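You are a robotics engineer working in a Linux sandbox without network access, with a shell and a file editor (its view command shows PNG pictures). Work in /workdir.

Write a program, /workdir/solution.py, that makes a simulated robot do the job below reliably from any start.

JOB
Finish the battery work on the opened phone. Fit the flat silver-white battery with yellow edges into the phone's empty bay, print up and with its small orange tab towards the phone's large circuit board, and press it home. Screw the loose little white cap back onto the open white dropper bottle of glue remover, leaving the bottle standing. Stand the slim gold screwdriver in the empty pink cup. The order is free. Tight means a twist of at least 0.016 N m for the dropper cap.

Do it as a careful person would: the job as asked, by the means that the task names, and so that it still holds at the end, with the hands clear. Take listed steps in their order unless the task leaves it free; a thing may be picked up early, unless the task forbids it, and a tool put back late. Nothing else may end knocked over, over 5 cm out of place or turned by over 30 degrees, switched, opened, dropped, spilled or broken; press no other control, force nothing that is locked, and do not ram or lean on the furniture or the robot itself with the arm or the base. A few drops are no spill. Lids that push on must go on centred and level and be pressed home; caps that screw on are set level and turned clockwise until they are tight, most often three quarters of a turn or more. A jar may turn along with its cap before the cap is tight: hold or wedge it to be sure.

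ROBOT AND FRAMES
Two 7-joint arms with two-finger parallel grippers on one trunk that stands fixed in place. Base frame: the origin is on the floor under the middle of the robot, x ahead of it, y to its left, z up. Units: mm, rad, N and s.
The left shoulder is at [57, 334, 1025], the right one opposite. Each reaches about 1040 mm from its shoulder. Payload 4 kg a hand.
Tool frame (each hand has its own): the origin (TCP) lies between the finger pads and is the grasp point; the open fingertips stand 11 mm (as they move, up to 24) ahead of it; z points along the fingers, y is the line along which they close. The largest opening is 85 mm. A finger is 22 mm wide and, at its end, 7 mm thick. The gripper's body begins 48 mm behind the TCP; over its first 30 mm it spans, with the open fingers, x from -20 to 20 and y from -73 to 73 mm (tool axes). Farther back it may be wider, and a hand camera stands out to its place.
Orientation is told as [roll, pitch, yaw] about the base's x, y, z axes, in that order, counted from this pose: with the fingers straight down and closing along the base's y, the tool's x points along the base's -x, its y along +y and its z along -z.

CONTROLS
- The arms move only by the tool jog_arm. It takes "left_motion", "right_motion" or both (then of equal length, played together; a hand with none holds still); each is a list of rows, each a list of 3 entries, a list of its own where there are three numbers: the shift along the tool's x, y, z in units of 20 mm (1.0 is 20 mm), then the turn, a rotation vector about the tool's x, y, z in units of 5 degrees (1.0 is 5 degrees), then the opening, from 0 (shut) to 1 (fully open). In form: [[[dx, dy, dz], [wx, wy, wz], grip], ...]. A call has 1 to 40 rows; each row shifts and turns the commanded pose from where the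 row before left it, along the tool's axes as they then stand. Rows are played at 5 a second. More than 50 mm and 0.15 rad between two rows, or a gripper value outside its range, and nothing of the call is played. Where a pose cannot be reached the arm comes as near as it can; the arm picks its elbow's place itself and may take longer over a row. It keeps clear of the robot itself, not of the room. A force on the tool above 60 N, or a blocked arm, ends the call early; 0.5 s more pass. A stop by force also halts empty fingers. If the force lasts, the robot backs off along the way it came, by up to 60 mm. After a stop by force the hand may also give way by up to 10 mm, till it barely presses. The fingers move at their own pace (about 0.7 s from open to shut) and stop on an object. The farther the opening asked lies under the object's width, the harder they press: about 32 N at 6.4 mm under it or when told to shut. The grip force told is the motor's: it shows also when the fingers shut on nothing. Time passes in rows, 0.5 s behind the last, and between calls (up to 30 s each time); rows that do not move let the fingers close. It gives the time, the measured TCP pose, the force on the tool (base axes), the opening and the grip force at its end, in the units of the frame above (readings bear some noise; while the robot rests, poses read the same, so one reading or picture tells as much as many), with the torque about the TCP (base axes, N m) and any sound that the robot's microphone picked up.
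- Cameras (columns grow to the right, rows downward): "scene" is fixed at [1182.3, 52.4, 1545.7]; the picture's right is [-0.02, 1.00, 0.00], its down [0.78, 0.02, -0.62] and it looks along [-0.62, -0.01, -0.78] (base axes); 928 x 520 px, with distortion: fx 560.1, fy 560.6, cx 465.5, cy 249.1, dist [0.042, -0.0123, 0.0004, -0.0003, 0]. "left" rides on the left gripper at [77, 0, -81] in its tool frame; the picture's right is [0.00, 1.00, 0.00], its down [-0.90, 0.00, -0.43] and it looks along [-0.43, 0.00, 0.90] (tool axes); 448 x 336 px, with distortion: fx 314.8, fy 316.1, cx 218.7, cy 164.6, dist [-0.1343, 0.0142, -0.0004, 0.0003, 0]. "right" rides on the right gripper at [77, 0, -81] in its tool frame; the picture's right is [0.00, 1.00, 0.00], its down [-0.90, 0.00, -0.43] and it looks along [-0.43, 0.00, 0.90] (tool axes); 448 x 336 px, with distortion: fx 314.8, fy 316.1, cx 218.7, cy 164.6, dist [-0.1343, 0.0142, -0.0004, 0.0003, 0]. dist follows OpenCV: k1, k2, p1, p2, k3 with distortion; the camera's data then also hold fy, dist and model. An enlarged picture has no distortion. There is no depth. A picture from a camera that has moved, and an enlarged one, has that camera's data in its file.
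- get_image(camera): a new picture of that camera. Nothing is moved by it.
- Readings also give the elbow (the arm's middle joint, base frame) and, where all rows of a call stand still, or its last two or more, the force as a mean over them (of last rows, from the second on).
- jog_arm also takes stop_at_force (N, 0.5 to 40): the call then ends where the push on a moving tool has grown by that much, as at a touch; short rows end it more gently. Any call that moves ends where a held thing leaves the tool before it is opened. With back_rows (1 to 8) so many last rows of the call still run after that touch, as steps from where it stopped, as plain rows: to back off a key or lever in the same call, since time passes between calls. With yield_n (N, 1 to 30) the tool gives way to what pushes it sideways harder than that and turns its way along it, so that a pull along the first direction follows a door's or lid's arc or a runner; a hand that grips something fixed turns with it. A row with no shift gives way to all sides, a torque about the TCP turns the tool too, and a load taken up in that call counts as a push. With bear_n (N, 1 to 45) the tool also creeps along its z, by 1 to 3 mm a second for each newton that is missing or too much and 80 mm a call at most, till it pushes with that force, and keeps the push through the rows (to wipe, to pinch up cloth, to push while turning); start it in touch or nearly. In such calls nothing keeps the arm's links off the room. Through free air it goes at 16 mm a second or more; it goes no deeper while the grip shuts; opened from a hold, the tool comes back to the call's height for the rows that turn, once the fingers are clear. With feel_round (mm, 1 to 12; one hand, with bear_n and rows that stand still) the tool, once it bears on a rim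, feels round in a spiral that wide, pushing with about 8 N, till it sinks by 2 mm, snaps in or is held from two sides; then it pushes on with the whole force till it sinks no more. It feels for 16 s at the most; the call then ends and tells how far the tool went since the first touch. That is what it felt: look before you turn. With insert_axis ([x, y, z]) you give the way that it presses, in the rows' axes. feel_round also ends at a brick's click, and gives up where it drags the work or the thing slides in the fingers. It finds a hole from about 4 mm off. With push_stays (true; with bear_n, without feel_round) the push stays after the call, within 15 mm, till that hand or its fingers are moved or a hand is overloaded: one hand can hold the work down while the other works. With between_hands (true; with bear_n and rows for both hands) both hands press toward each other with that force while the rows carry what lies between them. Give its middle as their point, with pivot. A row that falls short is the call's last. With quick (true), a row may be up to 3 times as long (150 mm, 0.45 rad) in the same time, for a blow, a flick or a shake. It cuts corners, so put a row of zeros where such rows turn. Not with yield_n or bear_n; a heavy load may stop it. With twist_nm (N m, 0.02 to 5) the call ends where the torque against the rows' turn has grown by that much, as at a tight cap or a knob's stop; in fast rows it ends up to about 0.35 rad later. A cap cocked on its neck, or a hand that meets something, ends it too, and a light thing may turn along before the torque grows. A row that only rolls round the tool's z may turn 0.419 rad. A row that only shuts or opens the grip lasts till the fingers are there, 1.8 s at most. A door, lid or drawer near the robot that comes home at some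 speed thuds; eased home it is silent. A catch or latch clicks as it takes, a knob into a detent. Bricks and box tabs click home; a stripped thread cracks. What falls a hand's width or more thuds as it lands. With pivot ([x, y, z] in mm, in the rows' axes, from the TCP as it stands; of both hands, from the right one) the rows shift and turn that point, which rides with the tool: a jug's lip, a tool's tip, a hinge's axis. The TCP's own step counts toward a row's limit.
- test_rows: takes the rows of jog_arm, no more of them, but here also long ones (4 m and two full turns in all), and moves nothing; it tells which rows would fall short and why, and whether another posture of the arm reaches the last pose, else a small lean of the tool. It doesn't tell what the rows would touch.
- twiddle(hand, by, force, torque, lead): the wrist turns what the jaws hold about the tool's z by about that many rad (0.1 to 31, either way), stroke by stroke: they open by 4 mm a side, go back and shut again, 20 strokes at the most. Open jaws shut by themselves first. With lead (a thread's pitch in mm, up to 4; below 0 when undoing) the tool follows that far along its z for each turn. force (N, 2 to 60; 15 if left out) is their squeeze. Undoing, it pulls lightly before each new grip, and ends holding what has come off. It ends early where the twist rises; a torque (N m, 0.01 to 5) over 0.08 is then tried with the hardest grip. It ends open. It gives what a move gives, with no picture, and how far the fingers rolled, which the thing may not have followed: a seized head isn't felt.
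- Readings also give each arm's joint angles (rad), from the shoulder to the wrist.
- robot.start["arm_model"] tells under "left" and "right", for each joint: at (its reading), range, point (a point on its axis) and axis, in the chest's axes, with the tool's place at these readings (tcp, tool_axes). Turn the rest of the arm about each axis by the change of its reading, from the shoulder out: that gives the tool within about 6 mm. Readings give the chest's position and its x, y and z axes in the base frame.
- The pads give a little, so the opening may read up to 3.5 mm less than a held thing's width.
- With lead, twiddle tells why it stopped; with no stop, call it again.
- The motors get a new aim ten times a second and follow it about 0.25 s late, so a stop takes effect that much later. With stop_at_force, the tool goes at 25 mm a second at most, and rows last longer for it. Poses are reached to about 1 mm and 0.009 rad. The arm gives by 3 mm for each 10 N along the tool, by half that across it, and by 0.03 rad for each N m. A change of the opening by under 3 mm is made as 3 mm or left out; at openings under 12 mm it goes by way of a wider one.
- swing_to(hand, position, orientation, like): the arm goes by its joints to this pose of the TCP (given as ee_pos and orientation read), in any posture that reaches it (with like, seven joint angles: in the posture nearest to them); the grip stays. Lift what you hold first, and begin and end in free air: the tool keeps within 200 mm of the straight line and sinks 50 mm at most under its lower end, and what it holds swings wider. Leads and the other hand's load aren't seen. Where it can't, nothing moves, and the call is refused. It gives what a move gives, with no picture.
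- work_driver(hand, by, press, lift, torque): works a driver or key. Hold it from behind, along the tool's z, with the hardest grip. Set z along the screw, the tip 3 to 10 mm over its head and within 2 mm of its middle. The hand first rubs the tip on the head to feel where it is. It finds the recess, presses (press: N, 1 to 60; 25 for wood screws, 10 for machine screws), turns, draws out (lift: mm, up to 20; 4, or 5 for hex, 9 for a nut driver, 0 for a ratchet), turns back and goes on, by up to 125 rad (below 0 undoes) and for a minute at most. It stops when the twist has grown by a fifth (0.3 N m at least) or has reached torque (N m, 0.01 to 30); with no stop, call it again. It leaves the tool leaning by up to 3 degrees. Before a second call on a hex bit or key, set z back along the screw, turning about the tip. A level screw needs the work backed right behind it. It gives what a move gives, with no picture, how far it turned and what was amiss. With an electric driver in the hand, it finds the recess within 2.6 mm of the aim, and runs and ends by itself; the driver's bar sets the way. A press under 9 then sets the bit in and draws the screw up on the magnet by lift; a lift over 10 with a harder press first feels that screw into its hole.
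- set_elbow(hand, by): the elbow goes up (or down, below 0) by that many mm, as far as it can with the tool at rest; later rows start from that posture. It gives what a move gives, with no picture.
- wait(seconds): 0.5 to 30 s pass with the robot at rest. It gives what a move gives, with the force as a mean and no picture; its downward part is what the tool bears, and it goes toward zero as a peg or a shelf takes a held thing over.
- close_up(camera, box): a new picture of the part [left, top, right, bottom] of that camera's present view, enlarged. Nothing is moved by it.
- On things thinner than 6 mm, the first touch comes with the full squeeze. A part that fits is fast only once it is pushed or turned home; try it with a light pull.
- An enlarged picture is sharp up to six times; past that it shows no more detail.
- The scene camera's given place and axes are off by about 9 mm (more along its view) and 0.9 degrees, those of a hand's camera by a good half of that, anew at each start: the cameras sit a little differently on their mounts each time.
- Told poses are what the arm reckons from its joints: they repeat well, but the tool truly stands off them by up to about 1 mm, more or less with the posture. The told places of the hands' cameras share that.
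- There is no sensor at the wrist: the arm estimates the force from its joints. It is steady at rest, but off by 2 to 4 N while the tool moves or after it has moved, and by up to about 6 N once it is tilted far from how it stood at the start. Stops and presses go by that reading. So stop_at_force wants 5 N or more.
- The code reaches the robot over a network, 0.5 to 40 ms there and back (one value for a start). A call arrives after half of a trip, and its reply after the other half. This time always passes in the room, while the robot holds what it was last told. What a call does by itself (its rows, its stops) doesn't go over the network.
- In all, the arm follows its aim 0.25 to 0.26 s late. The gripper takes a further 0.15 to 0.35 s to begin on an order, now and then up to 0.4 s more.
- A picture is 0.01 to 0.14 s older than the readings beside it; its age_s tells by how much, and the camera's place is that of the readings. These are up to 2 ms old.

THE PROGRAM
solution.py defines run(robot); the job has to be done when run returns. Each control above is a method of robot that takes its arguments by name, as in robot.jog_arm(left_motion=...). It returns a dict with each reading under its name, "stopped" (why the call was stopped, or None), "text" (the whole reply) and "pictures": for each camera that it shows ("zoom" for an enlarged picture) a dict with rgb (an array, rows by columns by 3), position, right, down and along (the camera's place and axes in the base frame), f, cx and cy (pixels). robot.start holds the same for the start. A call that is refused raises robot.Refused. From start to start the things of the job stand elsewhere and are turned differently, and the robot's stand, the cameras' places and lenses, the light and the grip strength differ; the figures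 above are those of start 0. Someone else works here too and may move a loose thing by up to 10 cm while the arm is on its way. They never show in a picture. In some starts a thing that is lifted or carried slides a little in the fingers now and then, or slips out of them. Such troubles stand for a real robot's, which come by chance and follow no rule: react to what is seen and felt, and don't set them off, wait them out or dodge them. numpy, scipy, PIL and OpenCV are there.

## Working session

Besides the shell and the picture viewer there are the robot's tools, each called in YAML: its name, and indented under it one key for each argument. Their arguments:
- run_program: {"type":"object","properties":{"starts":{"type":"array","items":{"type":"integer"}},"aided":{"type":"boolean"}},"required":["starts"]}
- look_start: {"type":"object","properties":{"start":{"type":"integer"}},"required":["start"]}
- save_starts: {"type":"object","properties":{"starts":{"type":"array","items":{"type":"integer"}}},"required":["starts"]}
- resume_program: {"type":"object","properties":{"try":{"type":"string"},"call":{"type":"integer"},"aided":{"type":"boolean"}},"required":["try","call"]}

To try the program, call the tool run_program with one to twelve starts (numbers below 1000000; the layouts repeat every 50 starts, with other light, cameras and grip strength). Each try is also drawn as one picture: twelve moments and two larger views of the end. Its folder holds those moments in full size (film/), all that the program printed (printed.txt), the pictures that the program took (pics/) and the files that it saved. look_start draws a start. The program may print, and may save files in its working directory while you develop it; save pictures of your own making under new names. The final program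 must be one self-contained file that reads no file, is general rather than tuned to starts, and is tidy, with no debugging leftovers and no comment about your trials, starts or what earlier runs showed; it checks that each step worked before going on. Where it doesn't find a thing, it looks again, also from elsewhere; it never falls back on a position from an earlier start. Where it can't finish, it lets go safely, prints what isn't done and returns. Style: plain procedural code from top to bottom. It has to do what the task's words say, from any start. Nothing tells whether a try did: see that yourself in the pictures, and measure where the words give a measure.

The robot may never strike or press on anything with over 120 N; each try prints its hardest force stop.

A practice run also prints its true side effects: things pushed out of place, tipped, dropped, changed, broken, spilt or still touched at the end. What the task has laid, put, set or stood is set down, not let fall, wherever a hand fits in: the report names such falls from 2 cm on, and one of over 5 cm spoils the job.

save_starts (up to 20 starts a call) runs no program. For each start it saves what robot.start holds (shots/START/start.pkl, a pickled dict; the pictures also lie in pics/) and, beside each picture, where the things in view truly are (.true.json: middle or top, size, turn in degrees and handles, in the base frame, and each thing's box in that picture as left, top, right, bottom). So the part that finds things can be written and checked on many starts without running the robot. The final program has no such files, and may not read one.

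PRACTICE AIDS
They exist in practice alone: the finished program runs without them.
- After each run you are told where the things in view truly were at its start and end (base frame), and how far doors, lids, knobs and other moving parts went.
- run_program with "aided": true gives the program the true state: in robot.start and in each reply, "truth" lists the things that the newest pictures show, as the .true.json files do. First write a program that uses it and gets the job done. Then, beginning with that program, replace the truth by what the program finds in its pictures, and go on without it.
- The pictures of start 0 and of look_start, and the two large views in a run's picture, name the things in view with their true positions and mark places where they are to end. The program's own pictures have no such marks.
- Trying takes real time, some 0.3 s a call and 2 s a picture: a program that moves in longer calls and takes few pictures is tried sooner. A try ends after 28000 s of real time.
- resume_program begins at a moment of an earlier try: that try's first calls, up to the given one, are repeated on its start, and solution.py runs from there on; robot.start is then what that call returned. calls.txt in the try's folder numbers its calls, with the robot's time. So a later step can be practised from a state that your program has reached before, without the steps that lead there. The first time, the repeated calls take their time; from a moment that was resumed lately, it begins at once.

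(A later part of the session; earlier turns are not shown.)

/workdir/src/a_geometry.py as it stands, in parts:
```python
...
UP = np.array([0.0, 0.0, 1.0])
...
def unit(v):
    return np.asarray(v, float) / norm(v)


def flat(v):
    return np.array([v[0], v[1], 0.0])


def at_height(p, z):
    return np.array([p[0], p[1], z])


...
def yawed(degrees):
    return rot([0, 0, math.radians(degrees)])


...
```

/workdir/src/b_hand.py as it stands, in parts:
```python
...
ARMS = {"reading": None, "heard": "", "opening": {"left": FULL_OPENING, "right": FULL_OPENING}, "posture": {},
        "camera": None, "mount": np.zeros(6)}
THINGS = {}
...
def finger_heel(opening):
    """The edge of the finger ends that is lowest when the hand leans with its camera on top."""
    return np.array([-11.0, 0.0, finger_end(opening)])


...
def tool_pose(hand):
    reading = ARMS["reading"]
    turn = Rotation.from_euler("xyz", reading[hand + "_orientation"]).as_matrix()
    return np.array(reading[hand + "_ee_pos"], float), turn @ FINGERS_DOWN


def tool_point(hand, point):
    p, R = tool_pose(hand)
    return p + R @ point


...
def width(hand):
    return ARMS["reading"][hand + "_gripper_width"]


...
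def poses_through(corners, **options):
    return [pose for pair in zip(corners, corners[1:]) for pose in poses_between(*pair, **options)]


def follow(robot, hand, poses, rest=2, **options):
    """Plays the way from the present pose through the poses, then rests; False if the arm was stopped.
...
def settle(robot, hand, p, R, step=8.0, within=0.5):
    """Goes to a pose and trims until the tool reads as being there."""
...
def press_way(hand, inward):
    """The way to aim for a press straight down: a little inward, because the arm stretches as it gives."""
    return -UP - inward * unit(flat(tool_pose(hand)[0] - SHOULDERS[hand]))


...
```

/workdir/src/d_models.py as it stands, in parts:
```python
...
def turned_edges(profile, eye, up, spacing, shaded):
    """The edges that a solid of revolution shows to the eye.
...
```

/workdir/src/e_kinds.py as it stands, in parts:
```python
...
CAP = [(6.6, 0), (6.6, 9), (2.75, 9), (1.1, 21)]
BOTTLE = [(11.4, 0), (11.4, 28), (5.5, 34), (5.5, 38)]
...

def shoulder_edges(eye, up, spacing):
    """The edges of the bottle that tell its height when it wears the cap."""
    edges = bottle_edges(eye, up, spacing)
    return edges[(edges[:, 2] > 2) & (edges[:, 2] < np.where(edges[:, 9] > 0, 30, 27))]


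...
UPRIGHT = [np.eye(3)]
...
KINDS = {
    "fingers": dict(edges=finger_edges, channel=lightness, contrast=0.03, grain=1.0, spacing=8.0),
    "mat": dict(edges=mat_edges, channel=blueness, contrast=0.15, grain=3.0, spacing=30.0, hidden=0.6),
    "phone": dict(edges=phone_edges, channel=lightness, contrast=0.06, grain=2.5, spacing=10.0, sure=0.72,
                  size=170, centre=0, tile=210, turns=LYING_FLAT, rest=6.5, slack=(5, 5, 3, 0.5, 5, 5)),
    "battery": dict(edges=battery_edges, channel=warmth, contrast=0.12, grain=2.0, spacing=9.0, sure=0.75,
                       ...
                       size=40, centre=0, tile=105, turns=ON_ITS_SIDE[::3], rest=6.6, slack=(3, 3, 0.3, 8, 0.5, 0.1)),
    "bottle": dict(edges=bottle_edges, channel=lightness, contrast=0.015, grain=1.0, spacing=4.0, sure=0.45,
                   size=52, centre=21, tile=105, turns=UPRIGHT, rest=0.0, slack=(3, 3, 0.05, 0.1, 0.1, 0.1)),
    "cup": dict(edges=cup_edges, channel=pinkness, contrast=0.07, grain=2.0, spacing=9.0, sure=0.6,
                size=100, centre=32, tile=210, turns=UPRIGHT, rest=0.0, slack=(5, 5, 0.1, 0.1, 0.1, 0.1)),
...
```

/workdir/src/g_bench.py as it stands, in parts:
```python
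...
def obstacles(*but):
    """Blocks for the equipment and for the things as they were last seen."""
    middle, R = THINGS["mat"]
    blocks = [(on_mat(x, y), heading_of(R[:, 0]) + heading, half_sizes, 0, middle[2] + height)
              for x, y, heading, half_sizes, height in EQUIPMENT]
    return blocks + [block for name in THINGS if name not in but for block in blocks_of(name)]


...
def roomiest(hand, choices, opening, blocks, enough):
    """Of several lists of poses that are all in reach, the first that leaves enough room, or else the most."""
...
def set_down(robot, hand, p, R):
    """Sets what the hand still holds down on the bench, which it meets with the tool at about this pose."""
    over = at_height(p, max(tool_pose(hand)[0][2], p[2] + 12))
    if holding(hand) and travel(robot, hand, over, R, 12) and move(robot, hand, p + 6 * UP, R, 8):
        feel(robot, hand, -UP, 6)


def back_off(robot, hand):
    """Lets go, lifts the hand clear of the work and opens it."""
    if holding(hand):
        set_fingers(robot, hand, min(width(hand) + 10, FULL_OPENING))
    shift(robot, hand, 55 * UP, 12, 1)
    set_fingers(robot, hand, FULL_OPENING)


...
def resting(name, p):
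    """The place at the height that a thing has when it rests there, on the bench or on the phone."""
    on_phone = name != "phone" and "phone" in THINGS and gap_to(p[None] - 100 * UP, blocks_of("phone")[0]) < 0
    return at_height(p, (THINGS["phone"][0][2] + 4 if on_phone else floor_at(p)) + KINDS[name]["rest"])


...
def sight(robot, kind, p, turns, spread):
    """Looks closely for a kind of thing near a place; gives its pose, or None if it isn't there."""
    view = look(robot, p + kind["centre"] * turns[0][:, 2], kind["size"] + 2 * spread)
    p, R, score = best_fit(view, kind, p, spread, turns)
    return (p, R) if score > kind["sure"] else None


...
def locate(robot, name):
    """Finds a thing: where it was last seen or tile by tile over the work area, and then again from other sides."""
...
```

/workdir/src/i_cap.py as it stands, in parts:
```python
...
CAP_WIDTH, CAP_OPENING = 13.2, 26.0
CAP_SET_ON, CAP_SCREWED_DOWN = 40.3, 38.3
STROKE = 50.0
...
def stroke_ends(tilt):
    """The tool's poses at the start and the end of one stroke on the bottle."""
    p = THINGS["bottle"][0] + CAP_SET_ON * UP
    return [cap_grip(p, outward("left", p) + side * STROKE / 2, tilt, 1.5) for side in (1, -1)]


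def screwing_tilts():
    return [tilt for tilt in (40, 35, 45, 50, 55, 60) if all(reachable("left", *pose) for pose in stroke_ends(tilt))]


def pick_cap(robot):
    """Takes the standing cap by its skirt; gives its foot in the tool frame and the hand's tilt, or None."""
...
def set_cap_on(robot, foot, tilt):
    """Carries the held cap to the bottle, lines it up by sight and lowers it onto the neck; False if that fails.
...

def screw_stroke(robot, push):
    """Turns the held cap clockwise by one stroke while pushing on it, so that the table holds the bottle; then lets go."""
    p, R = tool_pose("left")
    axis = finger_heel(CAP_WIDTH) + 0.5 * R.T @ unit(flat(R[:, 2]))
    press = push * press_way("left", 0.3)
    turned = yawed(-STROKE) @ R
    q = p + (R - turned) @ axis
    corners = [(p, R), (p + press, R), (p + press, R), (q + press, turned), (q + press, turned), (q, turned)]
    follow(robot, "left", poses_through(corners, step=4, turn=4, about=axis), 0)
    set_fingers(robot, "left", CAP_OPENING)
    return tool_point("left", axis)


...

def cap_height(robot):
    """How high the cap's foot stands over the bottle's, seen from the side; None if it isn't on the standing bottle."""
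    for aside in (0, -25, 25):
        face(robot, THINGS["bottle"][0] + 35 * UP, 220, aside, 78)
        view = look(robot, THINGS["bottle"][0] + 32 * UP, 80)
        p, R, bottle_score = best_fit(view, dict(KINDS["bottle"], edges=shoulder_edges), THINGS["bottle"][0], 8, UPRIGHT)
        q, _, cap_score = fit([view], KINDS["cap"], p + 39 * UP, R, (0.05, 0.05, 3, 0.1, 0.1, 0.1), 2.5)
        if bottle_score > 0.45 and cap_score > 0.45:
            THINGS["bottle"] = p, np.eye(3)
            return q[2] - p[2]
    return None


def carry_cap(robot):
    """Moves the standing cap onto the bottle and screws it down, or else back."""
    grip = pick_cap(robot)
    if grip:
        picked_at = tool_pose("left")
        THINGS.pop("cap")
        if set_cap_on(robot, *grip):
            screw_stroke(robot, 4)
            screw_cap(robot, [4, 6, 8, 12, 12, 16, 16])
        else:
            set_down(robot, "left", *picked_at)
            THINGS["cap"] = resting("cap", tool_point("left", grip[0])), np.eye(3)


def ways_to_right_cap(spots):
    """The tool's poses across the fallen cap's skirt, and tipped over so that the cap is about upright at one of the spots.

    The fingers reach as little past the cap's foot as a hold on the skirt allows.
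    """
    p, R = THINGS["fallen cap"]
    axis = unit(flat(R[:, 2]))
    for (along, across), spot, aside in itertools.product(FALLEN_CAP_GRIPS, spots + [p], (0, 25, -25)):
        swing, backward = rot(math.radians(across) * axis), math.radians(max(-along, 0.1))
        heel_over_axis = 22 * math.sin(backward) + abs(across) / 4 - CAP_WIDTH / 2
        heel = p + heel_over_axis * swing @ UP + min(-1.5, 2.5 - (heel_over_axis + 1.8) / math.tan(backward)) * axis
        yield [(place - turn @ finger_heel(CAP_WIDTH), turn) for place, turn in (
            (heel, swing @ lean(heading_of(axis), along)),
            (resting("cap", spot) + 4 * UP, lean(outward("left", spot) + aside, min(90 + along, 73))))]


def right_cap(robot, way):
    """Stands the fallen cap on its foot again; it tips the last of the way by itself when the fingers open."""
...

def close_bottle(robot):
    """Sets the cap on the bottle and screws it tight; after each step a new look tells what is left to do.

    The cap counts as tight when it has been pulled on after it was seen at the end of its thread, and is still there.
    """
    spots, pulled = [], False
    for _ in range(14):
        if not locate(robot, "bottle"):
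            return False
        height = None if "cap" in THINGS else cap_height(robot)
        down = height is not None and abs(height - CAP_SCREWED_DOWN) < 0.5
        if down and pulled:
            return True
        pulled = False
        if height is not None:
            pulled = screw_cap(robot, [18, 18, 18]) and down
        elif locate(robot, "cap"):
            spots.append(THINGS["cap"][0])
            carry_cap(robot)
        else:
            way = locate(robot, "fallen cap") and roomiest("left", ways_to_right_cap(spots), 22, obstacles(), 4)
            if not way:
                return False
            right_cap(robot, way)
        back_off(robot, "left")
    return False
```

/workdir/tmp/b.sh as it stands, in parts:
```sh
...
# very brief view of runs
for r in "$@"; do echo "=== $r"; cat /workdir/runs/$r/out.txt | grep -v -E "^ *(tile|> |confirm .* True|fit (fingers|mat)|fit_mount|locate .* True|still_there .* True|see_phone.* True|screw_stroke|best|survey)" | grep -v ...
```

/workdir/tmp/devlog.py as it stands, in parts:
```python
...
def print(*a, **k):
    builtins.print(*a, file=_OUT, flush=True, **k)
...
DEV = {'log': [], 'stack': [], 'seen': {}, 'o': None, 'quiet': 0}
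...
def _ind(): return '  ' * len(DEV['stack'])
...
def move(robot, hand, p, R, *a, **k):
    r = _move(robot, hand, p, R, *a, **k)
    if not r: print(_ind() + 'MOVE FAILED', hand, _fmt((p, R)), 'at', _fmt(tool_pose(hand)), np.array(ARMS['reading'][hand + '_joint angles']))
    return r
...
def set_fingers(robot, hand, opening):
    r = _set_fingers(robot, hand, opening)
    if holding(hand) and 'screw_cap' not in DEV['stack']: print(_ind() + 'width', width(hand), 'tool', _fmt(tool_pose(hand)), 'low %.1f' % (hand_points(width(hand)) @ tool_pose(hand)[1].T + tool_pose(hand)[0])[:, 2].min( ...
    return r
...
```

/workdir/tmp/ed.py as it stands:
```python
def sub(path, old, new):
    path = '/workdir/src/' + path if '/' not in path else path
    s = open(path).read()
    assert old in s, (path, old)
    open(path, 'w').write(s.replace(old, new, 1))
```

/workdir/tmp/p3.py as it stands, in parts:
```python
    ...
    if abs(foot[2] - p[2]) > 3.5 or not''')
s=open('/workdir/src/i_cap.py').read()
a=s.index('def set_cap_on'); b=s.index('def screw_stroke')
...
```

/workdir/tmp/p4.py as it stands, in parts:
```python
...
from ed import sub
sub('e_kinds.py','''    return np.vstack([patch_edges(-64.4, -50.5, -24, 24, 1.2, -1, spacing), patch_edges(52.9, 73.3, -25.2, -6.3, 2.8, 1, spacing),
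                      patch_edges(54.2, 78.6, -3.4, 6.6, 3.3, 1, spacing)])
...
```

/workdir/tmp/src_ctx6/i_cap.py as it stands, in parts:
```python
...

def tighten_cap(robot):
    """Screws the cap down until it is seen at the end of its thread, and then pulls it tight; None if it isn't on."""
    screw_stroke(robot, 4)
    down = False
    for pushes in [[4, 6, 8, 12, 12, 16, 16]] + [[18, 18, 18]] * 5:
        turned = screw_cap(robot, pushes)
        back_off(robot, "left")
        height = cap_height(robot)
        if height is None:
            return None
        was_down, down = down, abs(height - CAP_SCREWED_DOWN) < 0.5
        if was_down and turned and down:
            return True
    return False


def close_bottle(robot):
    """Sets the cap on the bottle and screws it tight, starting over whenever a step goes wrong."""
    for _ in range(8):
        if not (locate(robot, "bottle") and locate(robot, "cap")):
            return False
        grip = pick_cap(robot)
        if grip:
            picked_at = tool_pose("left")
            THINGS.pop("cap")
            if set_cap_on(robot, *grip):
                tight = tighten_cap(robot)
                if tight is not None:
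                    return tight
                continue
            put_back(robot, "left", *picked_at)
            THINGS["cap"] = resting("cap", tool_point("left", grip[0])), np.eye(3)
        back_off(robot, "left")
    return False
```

```bash
cd /workdir; python - <<'E'
import sys; sys.path.insert(0,'tmp')
from ed import sub
sub('e_kinds.py','grain=1.0, spacing=4.0, sure=0.45,','grain=1.0, spacing=3.0, sure=0.41,')
sub('e_kinds.py','''    "cup": dict(''','''    "closed bottle": dict(edges=closed_bottle_edges, channel=lightness, contrast=0.015, grain=1.0, spacing=3.0, sure=0.45,
                          size=70, centre=30, tile=105, turns=UPRIGHT, rest=0.0, slack=(3, 3, 0.05, 0.1, 0.1, 0.1)),
    "cup": dict(''')
sub('e_kinds.py','''def shoulder_edges(''','''def closed_bottle_edges(eye, up, spacing):
    return turned_edges([*BOTTLE, *np.add(CAP, (0, 38.5))], eye, up, spacing, True)


def shoulder_edges(''')
s=open('src/i_cap.py').read()
a=s.index('def screw_stroke'); b=s.index('def cap_height')
s=s[:a]+'''def screw_stroke(robot, push, steer):
    """Turns the held cap clockwise by one stroke while pushing on it, so that the table holds the bottle; then lets go.

    On the way it moves the cap sideways by steer.
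    """
    p, R = tool_pose("left")
    press, turned = push * press_way("left", 0.3), yawed(-STROKE) @ R
    axis = finger_heel(CAP_WIDTH) + 0.5 * R.T @ unit(flat(R[:, 2]))
    q = p + (R - turned) @ axis + steer
    corners = [(p, R), (p + press, R), (p + press, R), (q + press, turned)]
    follow(robot, "left", poses_through(corners, step=4, turn=4, about=axis), 1)
    sunk = p[2] - tool_pose("left")[0][2]
    shift(robot, "left", -press - sunk * UP, 4, 0)
    set_fingers(robot, "left", CAP_OPENING)
    return tool_point("left", axis)


def screw_cap(robot, pushes):
    """Grips the cap anew for each stroke and keeps the bottle from wandering; False if the cap isn't there to be gripped."""
    home = THINGS["bottle"][0]
    for push in pushes:
        tilts = screwing_tilts()
        ARMS["opening"]["left"] = CAP_OPENING
        if not tilts or not move(robot, "left", *stroke_ends(tilts[0])[0], 8, finger_heel(CAP_WIDTH)):
            return False
        cap = sight(robot, dict(KINDS["cap"], hidden=0.6, sure=0.45), THINGS["bottle"][0] + 39 * UP, UPRIGHT, 4)
        if cap:
            THINGS["bottle"] = at_height(cap[0], home[2]), np.eye(3)
        settle(robot, "left", *stroke_ends(tilts[0])[0])
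        set_fingers(robot, "left", 0)
        if abs(width("left") - CAP_WIDTH) > 2.5:
            return False
        THINGS["bottle"] = at_height(screw_stroke(robot, push, np.clip(home - THINGS["bottle"][0], -1.5, 1.5)), home[2]), np.eye(3)
    return True


'''+s[b:]
a=s.index('def carry_cap'); b=s.index('def ways_to_right_cap')
s=s[:a]+'''def tighten_cap(robot):
    """Screws the cap down until it is seen at the end of its thread, and then pulls it tight; None if it isn't on."""
    screw_stroke(robot, 4, np.zeros(3))
    down = False
    for pushes in [[4, 6, 8, 12, 12, 16, 16]] + [[18, 18, 18]] * 6:
        turned = screw_cap(robot, pushes)
        back_off(robot, "left")
        height = cap_height(robot)
        if height is None and locate(robot, "closed bottle"):
            THINGS["bottle"] = THINGS.pop("closed bottle")
            height = cap_height(robot)
        if height is None:
            return None
        was_down, down = down, abs(height - CAP_SCREWED_DOWN) < 0.5
        if was_down and turned and down:
            return True
    return False


def carry_cap(robot):
    """Moves the standing cap onto the bottle and keeps hold of it there; if that fails, it goes back."""
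    grip = pick_cap(robot)
    if grip:
        picked_at = tool_pose("left")
        THINGS.pop("cap")
        if set_cap_on(robot, *grip):
            return True
        set_down(robot, "left", *picked_at)
        THINGS["cap"] = resting("cap", tool_point("left", grip[0])), np.eye(3)
    return False


'''+s[b:]
a=s.index('def close_bottle')
s=s[:a]+'''def close_bottle(robot):
    """Sets the cap on the bottle and screws it tight, starting over whenever a step goes wrong."""
    spots = []
    for _ in range(10):
        if not locate(robot, "bottle"):
            return False
        if locate(robot, "cap"):
            spots.append(THINGS["cap"][0])
            tight = tighten_cap(robot) if carry_cap(robot) else None
            if tight is not None:
                return tight
        else:
            way = locate(robot, "fallen cap") and roomiest("left", ways_to_right_cap(spots), 22, obstacles(), 4)
            if not way:
                return False
            right_cap(robot, way)
        back_off(robot, "left")
    return False
'''
open('src/i_cap.py','w').write(s)
E
cat >> tmp/devlog.py <<'E'
_shift = shift
def shift(robot, hand, by, *a, **k):
    if DEV['stack'] and DEV['stack'][-1] == 'screw_stroke':
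        r = ARMS['reading']; print(_ind() + 'STROKE back', np.round(by, 1), 'F', r['left_ft_force'], 'T', r['left_ft_torque'], 'bottle', DEV['seen']['bottle']['centre'], DEV['seen']['bottle']['yaw'], 'cap', DEV['seen']['cap']['centre'][2], DEV['seen']['cap']['yaw'])
    return _shift(robot, hand, by, *a, **k)
E
sed -i 's/|screw_stroke|/|screw_stroke|STROKE|/' tmp/b.sh; tmp/mk.sh
```

```text
(no output)
```

run_program:
  starts: [35,16,2,13]
  aided: true

```text
start 35: the program ran to its end; ended at 567 s after 375 calls; force stops 0; side effects: none; picture: runs/035_start35/film.png
truly, at the start (base frame, mm): opened phone middle [851.0, -87.0, 772.0], turned -99.0 degrees; glue remover bottle middle [762.0, 204.0, 779.0], turned 120.0 degrees; precision screwdriver middle [775.0, -203.0, 767.0], turned 0.0 degrees; cup top [852.0, -207.0, 767.0], turned 10.0 degrees; warm preset key middle [770.0, -374.0, 868.0], slid to -0.0 (shut 0.0, open 2.0); temperature up key middle [783.0, -345.0, 868.0], slid to -0.0 (shut 0.0, open 2.0); temperature down key middle [793.0, -323.0, 868.0], slid to -0.0 (shut 0.0, open 2.0); air flow dial middle [783.0, -332.0, 834.0], turned to 120.0 degrees (shut 0.0, open 240.0); near clamp screw middle [786.0, 243.0, 772.0], turned to -0.0 degrees (shut -3240.0, open 3240.0); dropper cap middle [790.0, 150.0, 770.0], turned -90.0 degrees; station power switch middle [768.0, -373.0, 829.0], turned to 12.0 degrees (shut -12.0, open 12.0); hot air handpiece middle [780.0, -439.0, 854.0], turned -108.0 degrees; near holder jaw middle [834.0, 249.0, 776.0], slid to 0.0 (shut -18.0, open 18.0); phone battery middle [817.0, 35.0, 765.0], turned -90.0 degrees; ribbon cable middle [775.0, 390.0, 761.0], turned 0.0 degrees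; charging port board middle [782.0, -76.0, 768.0], turned -99.0 degrees
truly, at the end (base frame, mm): opened phone middle [848.0, -88.0, 772.0], turned -99.0 degrees; glue remover bottle middle [775.0, 189.0, 779.0], turned -24.0 degrees; precision screwdriver middle [862.0, -205.0, 812.0], turned 131.0 degrees; cup top [852.0, -207.0, 767.0], turned 10.0 degrees; dropper cap middle [775.0, 189.0, 809.0], turned 110.0 degrees; warm preset key middle [770.0, -374.0, 868.0], slid to -0.0 (shut 0.0, open 2.0); near clamp screw middle [786.0, 243.0, 772.0], turned to -0.0 degrees (shut -3240.0, open 3240.0); hot air handpiece middle [780.0, -439.0, 854.0], turned -108.0 degrees; temperature up key middle [783.0, -345.0, 868.0], slid to -0.0 (shut 0.0, open 2.0); temperature down key middle [793.0, -323.0, 868.0], slid to -0.0 (shut 0.0, open 2.0); station power switch middle [768.0, -373.0, 829.0], turned to 12.0 degrees (shut -12.0, open 12.0); air flow dial middle [783.0, -332.0, 834.0], turned to 120.0 degrees (shut 0.0, open 240.0); near holder jaw middle [834.0, 249.0, 776.0], slid to 0.0 (shut -18.0, open 18.0); tape scrap middle [819.0, 127.0, 760.0], turned -90.0 degrees; ribbon cable middle [775.0, 390.0, 761.0], turned 0.0 degrees; board holder middle [868.0, 265.0, 770.0], turned -83.0 degrees
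truly, parts that move: warm preset key slides from 0 (shut) to 2 (open) mm: -0 at the start, -0 to -0 on the way, -0 at the end; temperature up key slides from 0 (shut) to 2 (open) mm: -0 at the start, -0 to -0 on the way, -0 at the end; temperature down key slides from 0 (shut) to 2 (open) mm: -0 at the start, -0 to -0 on the way, -0 at the end; air flow dial turns from 0 (shut) to 240 (open) degrees: 120 at the start, 120 to 120 on the way, 120 at the end; near clamp screw turns from -3240 (shut) to 3240 (open) degrees: -0 at the start, -0 to -0 on the way, -0 at the end; station power switch turns from -12 (shut) to 12 (open) degrees: 12 at the start, 12 to 12 on the way, 12 at the end; near holder jaw slides from -18 (shut) to 18 (open) mm: 0 at the start, 0 to 0 on the way, 0 at the end; far holder jaw slides from -18 (shut) to 18 (open) mm: 0 at the start, 0 to 0 on the way, 0 at the end

start 16: the program ran to its end; ended at 450 s after 277 calls; force stops 0; side effects: none; picture: runs/035_start16/film.png
truly, at the start (base frame, mm): opened phone middle [801.0, -87.0, 772.0], turned -99.0 degrees; glue remover bottle middle [722.0, 185.0, 779.0], turned 3.0 degrees; precision screwdriver middle [725.0, -203.0, 767.0], turned 0.0 degrees; cup top [811.0, -202.0, 767.0], turned -14.0 degrees; dropper cap middle [740.0, 150.0, 770.0], turned -90.0 degrees; near clamp screw middle [736.0, 243.0, 772.0], turned to -0.0 degrees (shut -3240.0, open 3240.0); phone battery middle [767.0, 35.0, 765.0], turned -90.0 degrees; near holder jaw middle [784.0, 250.0, 776.0], slid to 0.0 (shut -18.0, open 18.0); charging port board middle [732.0, -76.0, 768.0], turned -99.0 degrees; ribbon cable middle [725.0, 390.0, 761.0], turned 0.0 degrees; board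 holder middle [817.0, 265.0, 770.0], turned -83.0 degrees; foam scrap middle [847.0, 98.0, 761.0], turned -90.0 degrees; temperature down key middle [743.0, -323.0, 868.0], slid to -0.0 (shut 0.0, open 2.0); temperature up key middle [733.0, -344.0, 868.0], slid to -0.0 (shut 0.0, open 2.0); far holder jaw middle [853.0, 258.0, 776.0], slid to 0.0 (shut -18.0, open 18.0); board cover middle [770.0, 390.0, 761.0], turned -90.0 degrees
truly, at the end (base frame, mm): opened phone middle [800.0, -84.0, 772.0], turned -97.0 degrees; glue remover bottle middle [721.0, 186.0, 779.0], turned -117.0 degrees; precision screwdriver middle [822.0, -202.0, 813.0], turned 112.0 degrees; cup top [811.0, -202.0, 767.0], turned -14.0 degrees; dropper cap middle [721.0, 186.0, 809.0], turned 144.0 degrees; warm preset key middle [720.0, -374.0, 868.0], slid to -0.0 (shut 0.0, open 2.0); temperature up key middle [733.0, -344.0, 868.0], slid to -0.0 (shut 0.0, open 2.0); hot air handpiece middle [730.0, -438.0, 854.0], turned -108.0 degrees; near clamp screw middle [736.0, 243.0, 772.0], turned to -0.0 degrees (shut -3240.0, open 3240.0); temperature down key middle [743.0, -323.0, 868.0], slid to -0.0 (shut 0.0, open 2.0); station power switch middle [718.0, -373.0, 829.0], turned to 12.0 degrees (shut -12.0, open 12.0); air flow dial middle [734.0, -332.0, 834.0], turned to 120.0 degrees (shut 0.0, open 240.0); near holder jaw middle [784.0, 250.0, 776.0], slid to 0.0 (shut -18.0, open 18.0); board holder middle [817.0, 265.0, 770.0], turned -83.0 degrees; hot air station middle [788.0, -401.0, 843.0], turned -114.0 degrees; ribbon cable middle [725.0, 390.0, 761.0], turned 0.0 degrees
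truly, parts that move: near clamp screw turns from -3240 (shut) to 3240 (open) degrees: -0 at the start, -0 to -0 on the way, -0 at the end; near holder jaw slides from -18 (shut) to 18 (open) mm: 0 at the start, 0 to 0 on the way, 0 at the end; temperature down key slides from 0 (shut) to 2 (open) mm: -0 at the start, -0 to -0 on the way, -0 at the end; temperature up key slides from 0 (shut) to 2 (open) mm: -0 at the start, -0 to -0 on the way, -0 at the end; far holder jaw slides from -18 (shut) to 18 (open) mm: 0 at the start, 0 to 0 on the way, 0 at the end; air flow dial turns from 0 (shut) to 240 (open) degrees: 120 at the start, 120 to 120 on the way, 120 at the end; station power switch turns from -12 (shut) to 12 (open) degrees: 12 at the start, 12 to 12 on the way, 12 at the end; far clamp screw turns from -3240 (shut) to 3240 (open) degrees: 0 at the start, 0 to 0 on the way, 0 at the end

start 2: the program ran to its end; ended at 509 s after 321 calls; force stops 0; side effects: none; picture: runs/035_start2/film.png
truly, at the start (base frame, mm): opened phone middle [901.0, -87.0, 772.0], turned -99.0 degrees; glue remover bottle middle [944.0, 150.0, 779.0], turned -49.0 degrees; precision screwdriver middle [825.0, -203.0, 767.0], turned 0.0 degrees; cup top [907.0, -193.0, 767.0], turned -115.0 degrees; near clamp screw middle [836.0, 243.0, 772.0], turned to -0.0 degrees (shut -3240.0, open 3240.0); dropper cap middle [840.0, 150.0, 770.0], turned -90.0 degrees
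truly, at the end (base frame, mm): opened phone middle [903.0, -88.0, 772.0], turned -99.0 degrees; glue remover bottle middle [944.0, 149.0, 779.0], turned 165.0 degrees; precision screwdriver middle [918.0, -193.0, 813.0], turned -107.0 degrees; cup top [907.0, -193.0, 767.0], turned -115.0 degrees; warm preset key middle [820.0, -374.0, 868.0], slid to -0.0 (shut 0.0, open 2.0); near clamp screw middle [836.0, 243.0, 772.0], turned to -0.0 degrees (shut -3240.0, open 3240.0); hot air handpiece middle [830.0, -439.0, 854.0], turned -108.0 degrees; temperature up key middle [833.0, -345.0, 868.0], slid to -0.0 (shut 0.0, open 2.0); station power switch middle [818.0, -373.0, 829.0], turned to 12.0 degrees (shut -12.0, open 12.0); temperature down key middle [843.0, -323.0, 868.0], slid to -0.0 (shut 0.0, open 2.0); air flow dial middle [833.0, -332.0, 834.0], turned to 120.0 degrees (shut 0.0, open 240.0); near holder jaw middle [884.0, 249.0, 776.0], slid to 0.0 (shut -18.0, open 18.0); tape scrap middle [869.0, 127.0, 760.0], turned -90.0 degrees; ribbon cable middle [825.0, 390.0, 761.0], turned 0.0 degrees; dropper cap middle [944.0, 149.0, 809.0], turned 149.0 degrees; board holder middle [918.0, 265.0, 770.0], turned -83.0 degrees
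truly, parts that move: near clamp screw turns from -3240 (shut) to 3240 (open) degrees: -0 at the start, -0 to -0 on the way, -0 at the end; warm preset key slides from 0 (shut) to 2 (open) mm: -0 at the start, -0 to -0 on the way, -0 at the end; station power switch turns from -12 (shut) to 12 (open) degrees: 12 at the start, 12 to 12 on the way, 12 at the end; air flow dial turns from 0 (shut) to 240 (open) degrees: 120 at the start, 120 to 120 on the way, 120 at the end; near holder jaw slides from -18 (shut) to 18 (open) mm: 0 at the start, 0 to 0 on the way, 0 at the end; far holder jaw slides from -18 (shut) to 18 (open) mm: 0 at the start, 0 to 0 on the way, 0 at the end; temperature down key slides from 0 (shut) to 2 (open) mm: -0 at the start, -0 to -0 on the way, -0 at the end; temperature up key slides from 0 (shut) to 2 (open) mm: -0 at the start, -0 to -0 on the way, -0 at the end

start 13: the program ran to its end; ended at 461 s after 297 calls; force stops 0; side effects: none; picture: runs/035_start13/film.png
truly, at the start (base frame, mm): opened phone middle [801.0, -37.0, 772.0], turned -99.0 degrees; glue remover bottle middle [762.0, 157.0, 779.0], turned -104.0 degrees; precision screwdriver middle [725.0, -153.0, 767.0], turned 0.0 degrees; cup top [775.0, -160.0, 767.0], turned -90.0 degrees; dropper cap middle [740.0, 200.0, 770.0], turned -90.0 degrees; phone battery middle [767.0, 85.0, 765.0], turned -90.0 degrees; near clamp screw middle [736.0, 293.0, 772.0], turned to -0.0 degrees (shut -3240.0, open 3240.0); tape scrap middle [769.0, 177.0, 760.0], turned -90.0 degrees; charging port board middle [732.0, -26.0, 768.0], turned -99.0 degrees; near holder jaw middle [784.0, 299.0, 776.0], slid to 0.0 (shut -18.0, open 18.0); warm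 preset key middle [720.0, -324.0, 868.0], slid to -0.0 (shut 0.0, open 2.0); temperature up key middle [733.0, -295.0, 868.0], slid to -0.0 (shut 0.0, open 2.0); temperature down key middle [743.0, -273.0, 868.0], slid to -0.0 (shut 0.0, open 2.0); air flow dial middle [733.0, -282.0, 834.0], turned to 120.0 degrees (shut 0.0, open 240.0); foam scrap middle [847.0, 148.0, 761.0], turned -90.0 degrees; station power switch middle [718.0, -323.0, 829.0], turned to 12.0 degrees (shut -12.0, open 12.0)
truly, at the end (base frame, mm): opened phone middle [799.0, -35.0, 772.0], turned -97.0 degrees; glue remover bottle middle [763.0, 157.0, 779.0], turned 105.0 degrees; precision screwdriver middle [786.0, -159.0, 813.0], turned 82.0 degrees; cup top [776.0, -161.0, 767.0], turned -90.0 degrees; dropper cap middle [763.0, 157.0, 809.0], turned 142.0 degrees; warm preset key middle [720.0, -324.0, 868.0], slid to -0.0 (shut 0.0, open 2.0); hot air handpiece middle [730.0, -389.0, 854.0], turned -108.0 degrees; temperature up key middle [733.0, -295.0, 868.0], slid to -0.0 (shut 0.0, open 2.0); station power switch middle [718.0, -323.0, 829.0], turned to 12.0 degrees (shut -12.0, open 12.0); tape scrap middle [769.0, 177.0, 760.0], turned -90.0 degrees; temperature down key middle [743.0, -273.0, 868.0], slid to -0.0 (shut 0.0, open 2.0); air flow dial middle [733.0, -282.0, 834.0], turned to 120.0 degrees (shut 0.0, open 240.0); hot air station middle [788.0, -351.0, 843.0], turned -114.0 degrees; board holder middle [818.0, 315.0, 770.0], turned -83.0 degrees; foam scrap middle [847.0, 148.0, 761.0], turned -90.0 degrees; charging port board middle [730.0, -26.0, 768.0], turned -97.0 degrees
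truly, parts that move: near clamp screw turns from -3240 (shut) to 3240 (open) degrees: -0 at the start, -0 to -0 on the way, -0 at the end; near holder jaw slides from -18 (shut) to 18 (open) mm: 0 at the start, 0 to 0 on the way, 0 at the end; warm preset key slides from 0 (shut) to 2 (open) mm: -0 at the start, -0 to -0 on the way, -0 at the end; temperature up key slides from 0 (shut) to 2 (open) mm: -0 at the start, -0 to -0 on the way, -0 at the end; temperature down key slides from 0 (shut) to 2 (open) mm: -0 at the start, -0 to -0 on the way, -0 at the end; air flow dial turns from 0 (shut) to 240 (open) degrees: 120 at the start, 120 to 120 on the way, 120 at the end; station power switch turns from -12 (shut) to 12 (open) degrees: 12 at the start, 12 to 12 on the way, 12 at the end; far holder jaw slides from -18 (shut) to 18 (open) mm: 0 at the start, 0 to 0 on the way, 0 at the end
```

```bash
cd /workdir && wc -l src/*.py && ls runs | tail -8 && grep -E "STROKE|TRUTH bottle" runs/035_start35/out.txt | head -60
```

```text
   74 src/a_geometry.py
  179 src/b_hand.py
   82 src/c_camera.py
  191 src/d_models.py
  101 src/e_kinds.py
   67 src/f_mount.py
  225 src/g_bench.py
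  146 src/h_battery.py
  203 src/i_cap.py
   94 src/j_driver.py
   31 src/k_run.py
 1393 total
034_start1
034_start26
034_start35
034_start9
035_start13
035_start16
035_start2
035_start35
TRUTH bottle [762.0, 204.0, 779.0] 120.0 0 t None
        TRUTH bottle [778.0, 178.0, 779.0] 120.0 0 t 232.7
        TRUTH bottle [774.0, 187.0, 779.0] 118.0 0 t 237.6
      STROKE back [ 1.2 -0.2  3.6] F [-1.1, -0.6, 0.9] T [-0.37, -0.57, 0.37] bottle [774.0, 187.0, 779.0] 118.0 cap 810.0 -158.0
        STROKE back [ 1.2 -0.2  3.4] F [-2.5, -0.4, 2.0] T [0.0, -0.46, 0.48] bottle [773.0, 188.0, 779.0] 117.0 cap 810.0 152.0
        STROKE back [ 1.8 -0.4  5.9] F [-2.1, 1.1, 4.0] T [-0.21, -0.46, 0.28] bottle [774.0, 187.0, 779.0] 117.0 cap 810.0 102.0
        STROKE back [ 2.4 -0.5  7.9] F [-1.7, -2.9, 5.1] T [-0.09, -0.5, 0.38] bottle [774.0, 188.0, 779.0] 116.0 cap 809.0 52.0
        STROKE back [ 3.5 -0.7 11.6] F [0.2, 0.8, 8.9] T [-0.24, -0.13, 0.14] bottle [774.0, 187.0, 779.0] 115.0 cap 809.0 2.0
        STROKE back [ 3.5 -0.7 11.5] F [-1.3, -2.7, 7.9] T [0.0, -0.61, 0.41] bottle [774.0, 188.0, 779.0] 114.0 cap 809.0 -48.0
        STROKE back [ 4.7 -1.  14.6] F [-1.4, -2.6, 12.7] T [0.16, -0.51, 0.55] bottle [774.0, 188.0, 779.0] 113.0 cap 808.0 -102.0
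        STROKE back [ 4.7 -1.  14.4] F [-1.7, -1.0, 12.6] T [-0.26, -0.45, 0.38] bottle [775.0, 188.0, 779.0] 83.0 cap 808.0 -145.0
        STROKE back [ 5.3 -1.1 14.8] F [-2.3, -2.6, 13.9] T [0.01, -0.41, 0.41] bottle [773.0, 187.0, 779.0] 49.0 cap 808.0 -179.0
        STROKE back [ 5.3 -1.1 14.7] F [-0.6, -2.9, 11.8] T [0.23, -0.45, 0.51] bottle [773.0, 188.0, 779.0] 13.0 cap 808.0 145.0
        STROKE back [ 5.3 -1.1 15. ] F [-0.6, -1.7, 13.6] T [0.05, -0.5, 0.53] bottle [774.0, 188.0, 779.0] -22.0 cap 808.0 110.0
```

```bash
cd /workdir && cat src/a_geometry.py src/b_hand.py src/c_camera.py
```

```text
"""Fits the battery into the phone, screws the cap onto the dropper bottle and stands the screwdriver in the cup.

Units are mm, N and degrees unless a name says otherwise; places are in the base frame.
"""
import itertools
import math

import cv2
import numpy as np
from scipy.spatial.transform import Rotation


# ---------------------------------------------------------------- geometry

UP = np.array([0.0, 0.0, 1.0])
FINGERS_DOWN = np.diag([-1.0, 1.0, -1.0])


def norm(v):
    return float(np.linalg.norm(v))


def unit(v):
    return np.asarray(v, float) / norm(v)


def flat(v):
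    return np.array([v[0], v[1], 0.0])


def at_height(p, z):
    return np.array([p[0], p[1], z])


def rot(rotvec):
    return Rotation.from_rotvec(rotvec).as_matrix()


def rotvec(R):
    return Rotation.from_matrix(R).as_rotvec()


def yawed(degrees):
    return rot([0, 0, math.radians(degrees)])


def heading_of(v):
    return math.degrees(math.atan2(v[1], v[0]))


def wrapped(degrees):
    return (degrees + 180) % 360 - 180


def angle_between(Ra, Rb):
    return math.degrees(norm(rotvec(Ra.T @ Rb)))


def slope_of(R):
    """How far the z axis of R leans from the vertical."""
    return math.degrees(math.acos(min(1.0, R[2, 2])))


def bettered(errors, x, scale):
    """One Gauss-Newton step towards the least sum of squared errors."""
    now = errors(x)
    slopes = np.array([errors(x + step) - now for step in np.diag(scale * 1e-4)]).T / 1e-4
    return x - scale * np.linalg.lstsq(slopes, now, rcond=None)[0]


def lean(heading, tilt, roll=0.0):
    """Tool axes with the fingers leaning by tilt towards heading; at roll 0 the camera is on top."""
    return yawed(heading) @ rot([0, -math.radians(tilt), 0]) @ np.diag([1.0, -1.0, -1.0]) @ yawed(roll)


# ---------------------------------------------------------------- the hand and the room it needs

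FULL_OPENING = 85.0
WRIST_BEHIND_TCP = 309.5
WRIST_REACH = 705.0
SHOULDERS = {"left": np.array([60.0, 330.0, 1025.0]), "right": np.array([60.0, -330.0, 1025.0])}

ARMS = {"reading": None, "heard": "", "opening": {"left": FULL_OPENING, "right": FULL_OPENING}, "posture": {},
        "camera": None, "mount": np.zeros(6)}
THINGS = {}


def finger_end(opening):
    """How far ahead of the TCP the fingers end; they swing forward as they close."""
    return math.sqrt(57.5 ** 2 - (opening / 2 - 5.5) ** 2) - 33.0


def finger_heel(opening):
    """The edge of the finger ends that is lowest when the hand leans with its camera on top."""
    return np.array([-11.0, 0.0, finger_end(opening)])


def hand_parts(opening):
    """The hand as tapered blocks, each given by its eight corners in the tool frame."""
    end, half = finger_end(opening), opening / 2
    cuts = [(end, 11, half, half + 7), (end - 34, 11, half, half + 8), (end - 46, 14, half, half + 31),
            (end - 57, 20, half / 2, half + 31), (-62, 20, 0, max(61, half + 31)), (-95, 20, 0, 45 + 0.6 * half), (-220, 32, 0, 45)]
    parts = [[[[(x, side * y, z) for x in (-thick, thick)] for y in (inner, outer)] for z, thick, inner, outer in pair]
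             for pair in zip(cuts, cuts[1:]) for side in (-1, 1)]
    for xs, side, zs in (((-40, 40), 27, (-90, -135)), ((-45, 45), 27, (-135, -220)), ((45, 95), 24, (-78, -180))):
        parts.append([[[(x, y, z) for x in xs] for y in (-side, side)] for z in zs])
    return np.array(parts, float)


def hand_points(opening):
    along, across, through = (np.linspace([1, 0], [0, 1], n) for n in (6, 4, 4))
    return np.einsum("ai,bj,ck,nijkd->nabcd", along, across, through, hand_parts(opening)).reshape(-1, 3)


def gap_to(points, block):
    """The least distance from the points to an upright block with rounded sides; below 0 inside it."""
    middle, heading, half_sizes, radius, top = block
    q = np.abs((points - middle) @ yawed(heading))[:, :2] - half_sizes
    beside = np.linalg.norm(np.maximum(q, 0), axis=1) + np.minimum(q.max(1), 0) - radius
    above = points[:, 2] - top
    return np.where((beside > 0) & (above > 0), np.hypot(beside, above), np.maximum(beside, above)).min()


def clearance(points, blocks):
    return min((gap_to(points, block) for block in blocks), default=math.inf)


def reachable(hand, p, R):
    return norm(p - WRIST_BEHIND_TCP * R[:, 2] - SHOULDERS[hand]) < WRIST_REACH


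def outward(hand, p):
    """The heading from the shoulder to a place."""
    return heading_of(p - SHOULDERS[hand])


# ---------------------------------------------------------------- moving

def keep(reply):
    ARMS["reading"] = reply
    ARMS["heard"] += str(reply.get("heard") or "")
    return reply


def tool_pose(hand):
    reading = ARMS["reading"]
    turn = Rotation.from_euler("xyz", reading[hand + "_orientation"]).as_matrix()
    return np.array(reading[hand + "_ee_pos"], float), turn @ FINGERS_DOWN


def tool_point(hand, point):
    p, R = tool_pose(hand)
    return p + R @ point


def in_hand(hand, p, R):
    """A pose told in the tool frame."""
    q, Q = tool_pose(hand)
    return Q.T @ (p - q), Q.T @ R


def carried(hand, held):
    """Where a thing is that has the pose `held` in the tool frame."""
    return tool_point(hand, held[0]), tool_pose(hand)[1] @ held[1]


def carrying_to(p, R, held):
    """The tool's pose that brings the held thing to a pose."""
    return p - R @ held[1].T @ held[0], R @ held[1].T


def width(hand):
    return ARMS["reading"][hand + "_gripper_width"]


def poses_between(start, end, step=25.0, turn=8.0, about=(0.0, 0.0, 0.0)):
    """Poses that turn evenly while the tool point `about` runs along a straight line."""
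    (p0, R0), (p1, R1) = start, end
    a, b = p0 + R0 @ about, p1 + R1 @ about
    count = max(1, math.ceil(max(norm(b - a) / step, angle_between(R0, R1) / turn)))
    turns = [(k / count, R0 @ rot(rotvec(R0.T @ R1) * k / count)) for k in range(1, count + 1)]
    return [(a + (b - a) * share - R @ about, R) for share, R in turns]


def poses_through(corners, **options):
    return [pose for pair in zip(corners, corners[1:]) for pose in poses_between(*pair, **options)]


def follow(robot, hand, poses, rest=2, **options):
    """Plays the way from the present pose through the poses, then rests; False if the arm was stopped.

    Rows are steps, so a push that the arm keeps up against something stays as it is.
    """
    grip = ARMS["opening"][hand] / FULL_OPENING
    poses = [tool_pose(hand)] + poses
    poses += poses[-1:] * rest
    rows = [[(R0.T @ (p1 - p0) / 20).tolist(), (np.degrees(rotvec(R0.T @ R1)) / 5).tolist(), grip]
            for (p0, R0), (p1, R1) in zip(poses, poses[1:])]
    return not any(keep(robot.jog_arm(**{hand + "_motion": rows[first:first + 40]}, **options))["stopped"]
                   for first in range(0, len(rows), 40))


def move(robot, hand, p, R, step=25.0, about=(0.0, 0.0, 0.0)):
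    """Goes straight to a pose; False if the arm was stopped or does not get there."""
    for _ in range(3):
        if not follow(robot, hand, poses_between(tool_pose(hand), (p, R), step, about=about)):
            return False
        if norm(tool_pose(hand)[0] - p) < 2.5 and angle_between(tool_pose(hand)[1], R) < 1.2:
            return True
    return False


def settle(robot, hand, p, R, step=8.0, within=0.5):
    """Goes to a pose and trims until the tool reads as being there."""
    arrived = move(robot, hand, p, R, step)
    for _ in range(5):
        q, Q = tool_pose(hand)
        if not arrived or norm(p - q) < within:
            break
        arrived = follow(robot, hand, [(q + 0.6 * (p - q), Q)], rest=1)
    return arrived


def shift(robot, hand, by, step=8.0, rest=2, **options):
    p, R = tool_pose(hand)
    return follow(robot, hand, poses_between((p, R), (p + by, R), step), rest, **options)


def feel(robot, hand, way, gap):
    """Creeps along a way until the tool touches; gives how far beyond the expected gap that is (below 0: sooner)."""
    goal, beyond = tool_pose(hand)[0] + gap * way, -gap
    for _ in range(2):
        shift(robot, hand, (10 - beyond) * way, 0.8, 0, stop_at_force=5.0)
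        beyond = (tool_pose(hand)[0] - goal) @ way
        if beyond > -2.0:
            break
    return beyond


def press_way(hand, inward):
    """The way to aim for a press straight down: a little inward, because the arm stretches as it gives."""
    return -UP - inward * unit(flat(tool_pose(hand)[0] - SHOULDERS[hand]))


def set_fingers(robot, hand, opening):
    ARMS["opening"][hand] = opening
    return follow(robot, hand, [], rest=5)


def holding(hand):
    """Whether something keeps the fingers from closing as far as they were told to."""
    return width(hand) > ARMS["opening"][hand] + 3.0


# ---------------------------------------------------------------- cameras

def as_view(picture):
    """A picture freed of lens distortion, with its camera and a mask of the pixels that show the room."""
    lens = np.array([[picture["f"], 0, picture["cx"]], [0, picture.get("fy", picture["f"]), picture["cy"]], [0, 0, 1]])
    dist = np.array(picture.get("dist", np.zeros(5)), float)
    left, _, right = np.linalg.svd(np.column_stack([picture["right"], picture["down"], picture["along"]]))
    rgb = picture["rgb"].astype(np.float32)
    return {"rgb": cv2.undistort(rgb, lens, dist), "free": cv2.undistort(np.ones(rgb.shape[:2], np.float32), lens, dist),
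            "position": np.array(picture["position"], float), "axes": left @ right, "lens": lens, "dist": dist}


def remounted(view, mount):
    """The view of a camera that sits off its told place by mount (a rotation vector and a shift)."""
    return dict(view, position=view["position"] + view["axes"] @ mount[3:], axes=view["axes"] @ rot(mount[:3]))


def project(view, points):
    q = (np.asarray(points, float) - view["position"]) @ view["axes"] @ view["lens"].T
    return q[..., :2] / np.maximum(q[..., 2:], 1.0)


def camera_rays(view, pixels):
    """Unit rays through the pixels, in the camera's own axes."""
    pixels = np.asarray(pixels, float).reshape(-1, 2)
    rays = np.c_[pixels, np.ones(len(pixels))] @ np.linalg.inv(view["lens"]).T
    return rays / np.linalg.norm(rays, axis=1, keepdims=True)


def on_plane(view, pixels, z):
    rays = camera_rays(view, pixels) @ view["axes"].T
    return view["position"] + rays * ((z - view["position"][2]) / rays[:, 2:])


def pixels_per_mm(view, p):
    return view["lens"][0, 0] / norm(p - view["position"])


def sample(image, pixels):
    pixels = np.asarray(pixels, np.float32)
    return cv2.remap(image, pixels[..., 0], pixels[..., 1], cv2.INTER_LINEAR, borderValue=0)


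def in_sight(view, pixels):
    return sample(view["free"], pixels) > 0.99


def plan_grid(middle, half, mm_per_cell):
    """A square grid of places on a level plane; rows run along x and columns along y."""
    steps = np.arange(-half, half + mm_per_cell / 2, mm_per_cell)
    return middle + np.stack(np.broadcast_arrays(steps[:, None], steps[None, :], 0.0), -1)


def hand_camera(p, R):
    """The left hand's camera, which does all the close looking, as it stands with the tool at this pose."""
    camera = remounted(ARMS["camera"], ARMS["mount"])
    return dict(camera, position=p + R @ camera["position"], axes=R @ camera["axes"])


def look(robot, at=None, size=None):
    """The hand camera's whole picture, or an enlarged one `size` high around a place, with the fingers masked."""
    p, R = tool_pose("left")
    if at is None:
        picture = robot.get_image(camera="left")["pictures"]["left"]
    else:
        camera = hand_camera(p, R)
        frame = np.array(camera["free"].shape[::-1], float)
        half = frame / 2 * np.clip(size * pixels_per_mm(camera, at) / frame[1], 1 / 6, 0.95)
        ray = unit((at - camera["position"]) @ camera["axes"])
        pixel = cv2.projectPoints(np.maximum(ray, [-1, -1, 0.7])[None], np.zeros(3), np.zeros(3), camera["lens"], camera["dist"])[0]
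        middle = np.clip(pixel.ravel(), half, frame - half)
        box = [int(v) for v in np.r_[middle - half, middle + half]]
        picture = robot.close_up(camera="left", box=box)["pictures"]["zoom"]
    view = remounted(dict(as_view(picture), position=p + R @ ARMS["camera"]["position"]), ARMS["mount"])
    for part in hand_parts(width("left"))[:8]:
        corners = np.clip(project(view, part.reshape(-1, 3) @ R.T + p), -9000, 9000)
        cv2.fillConvexPoly(view["free"], cv2.convexHull(corners.astype(np.int32)), 0.0)
    margin = 2 * int(1 + pixels_per_mm(view, p)) + 1
    view["free"] = cv2.erode(view["free"], np.ones((margin, margin), np.uint8), borderValue=1.0)
    return view
```

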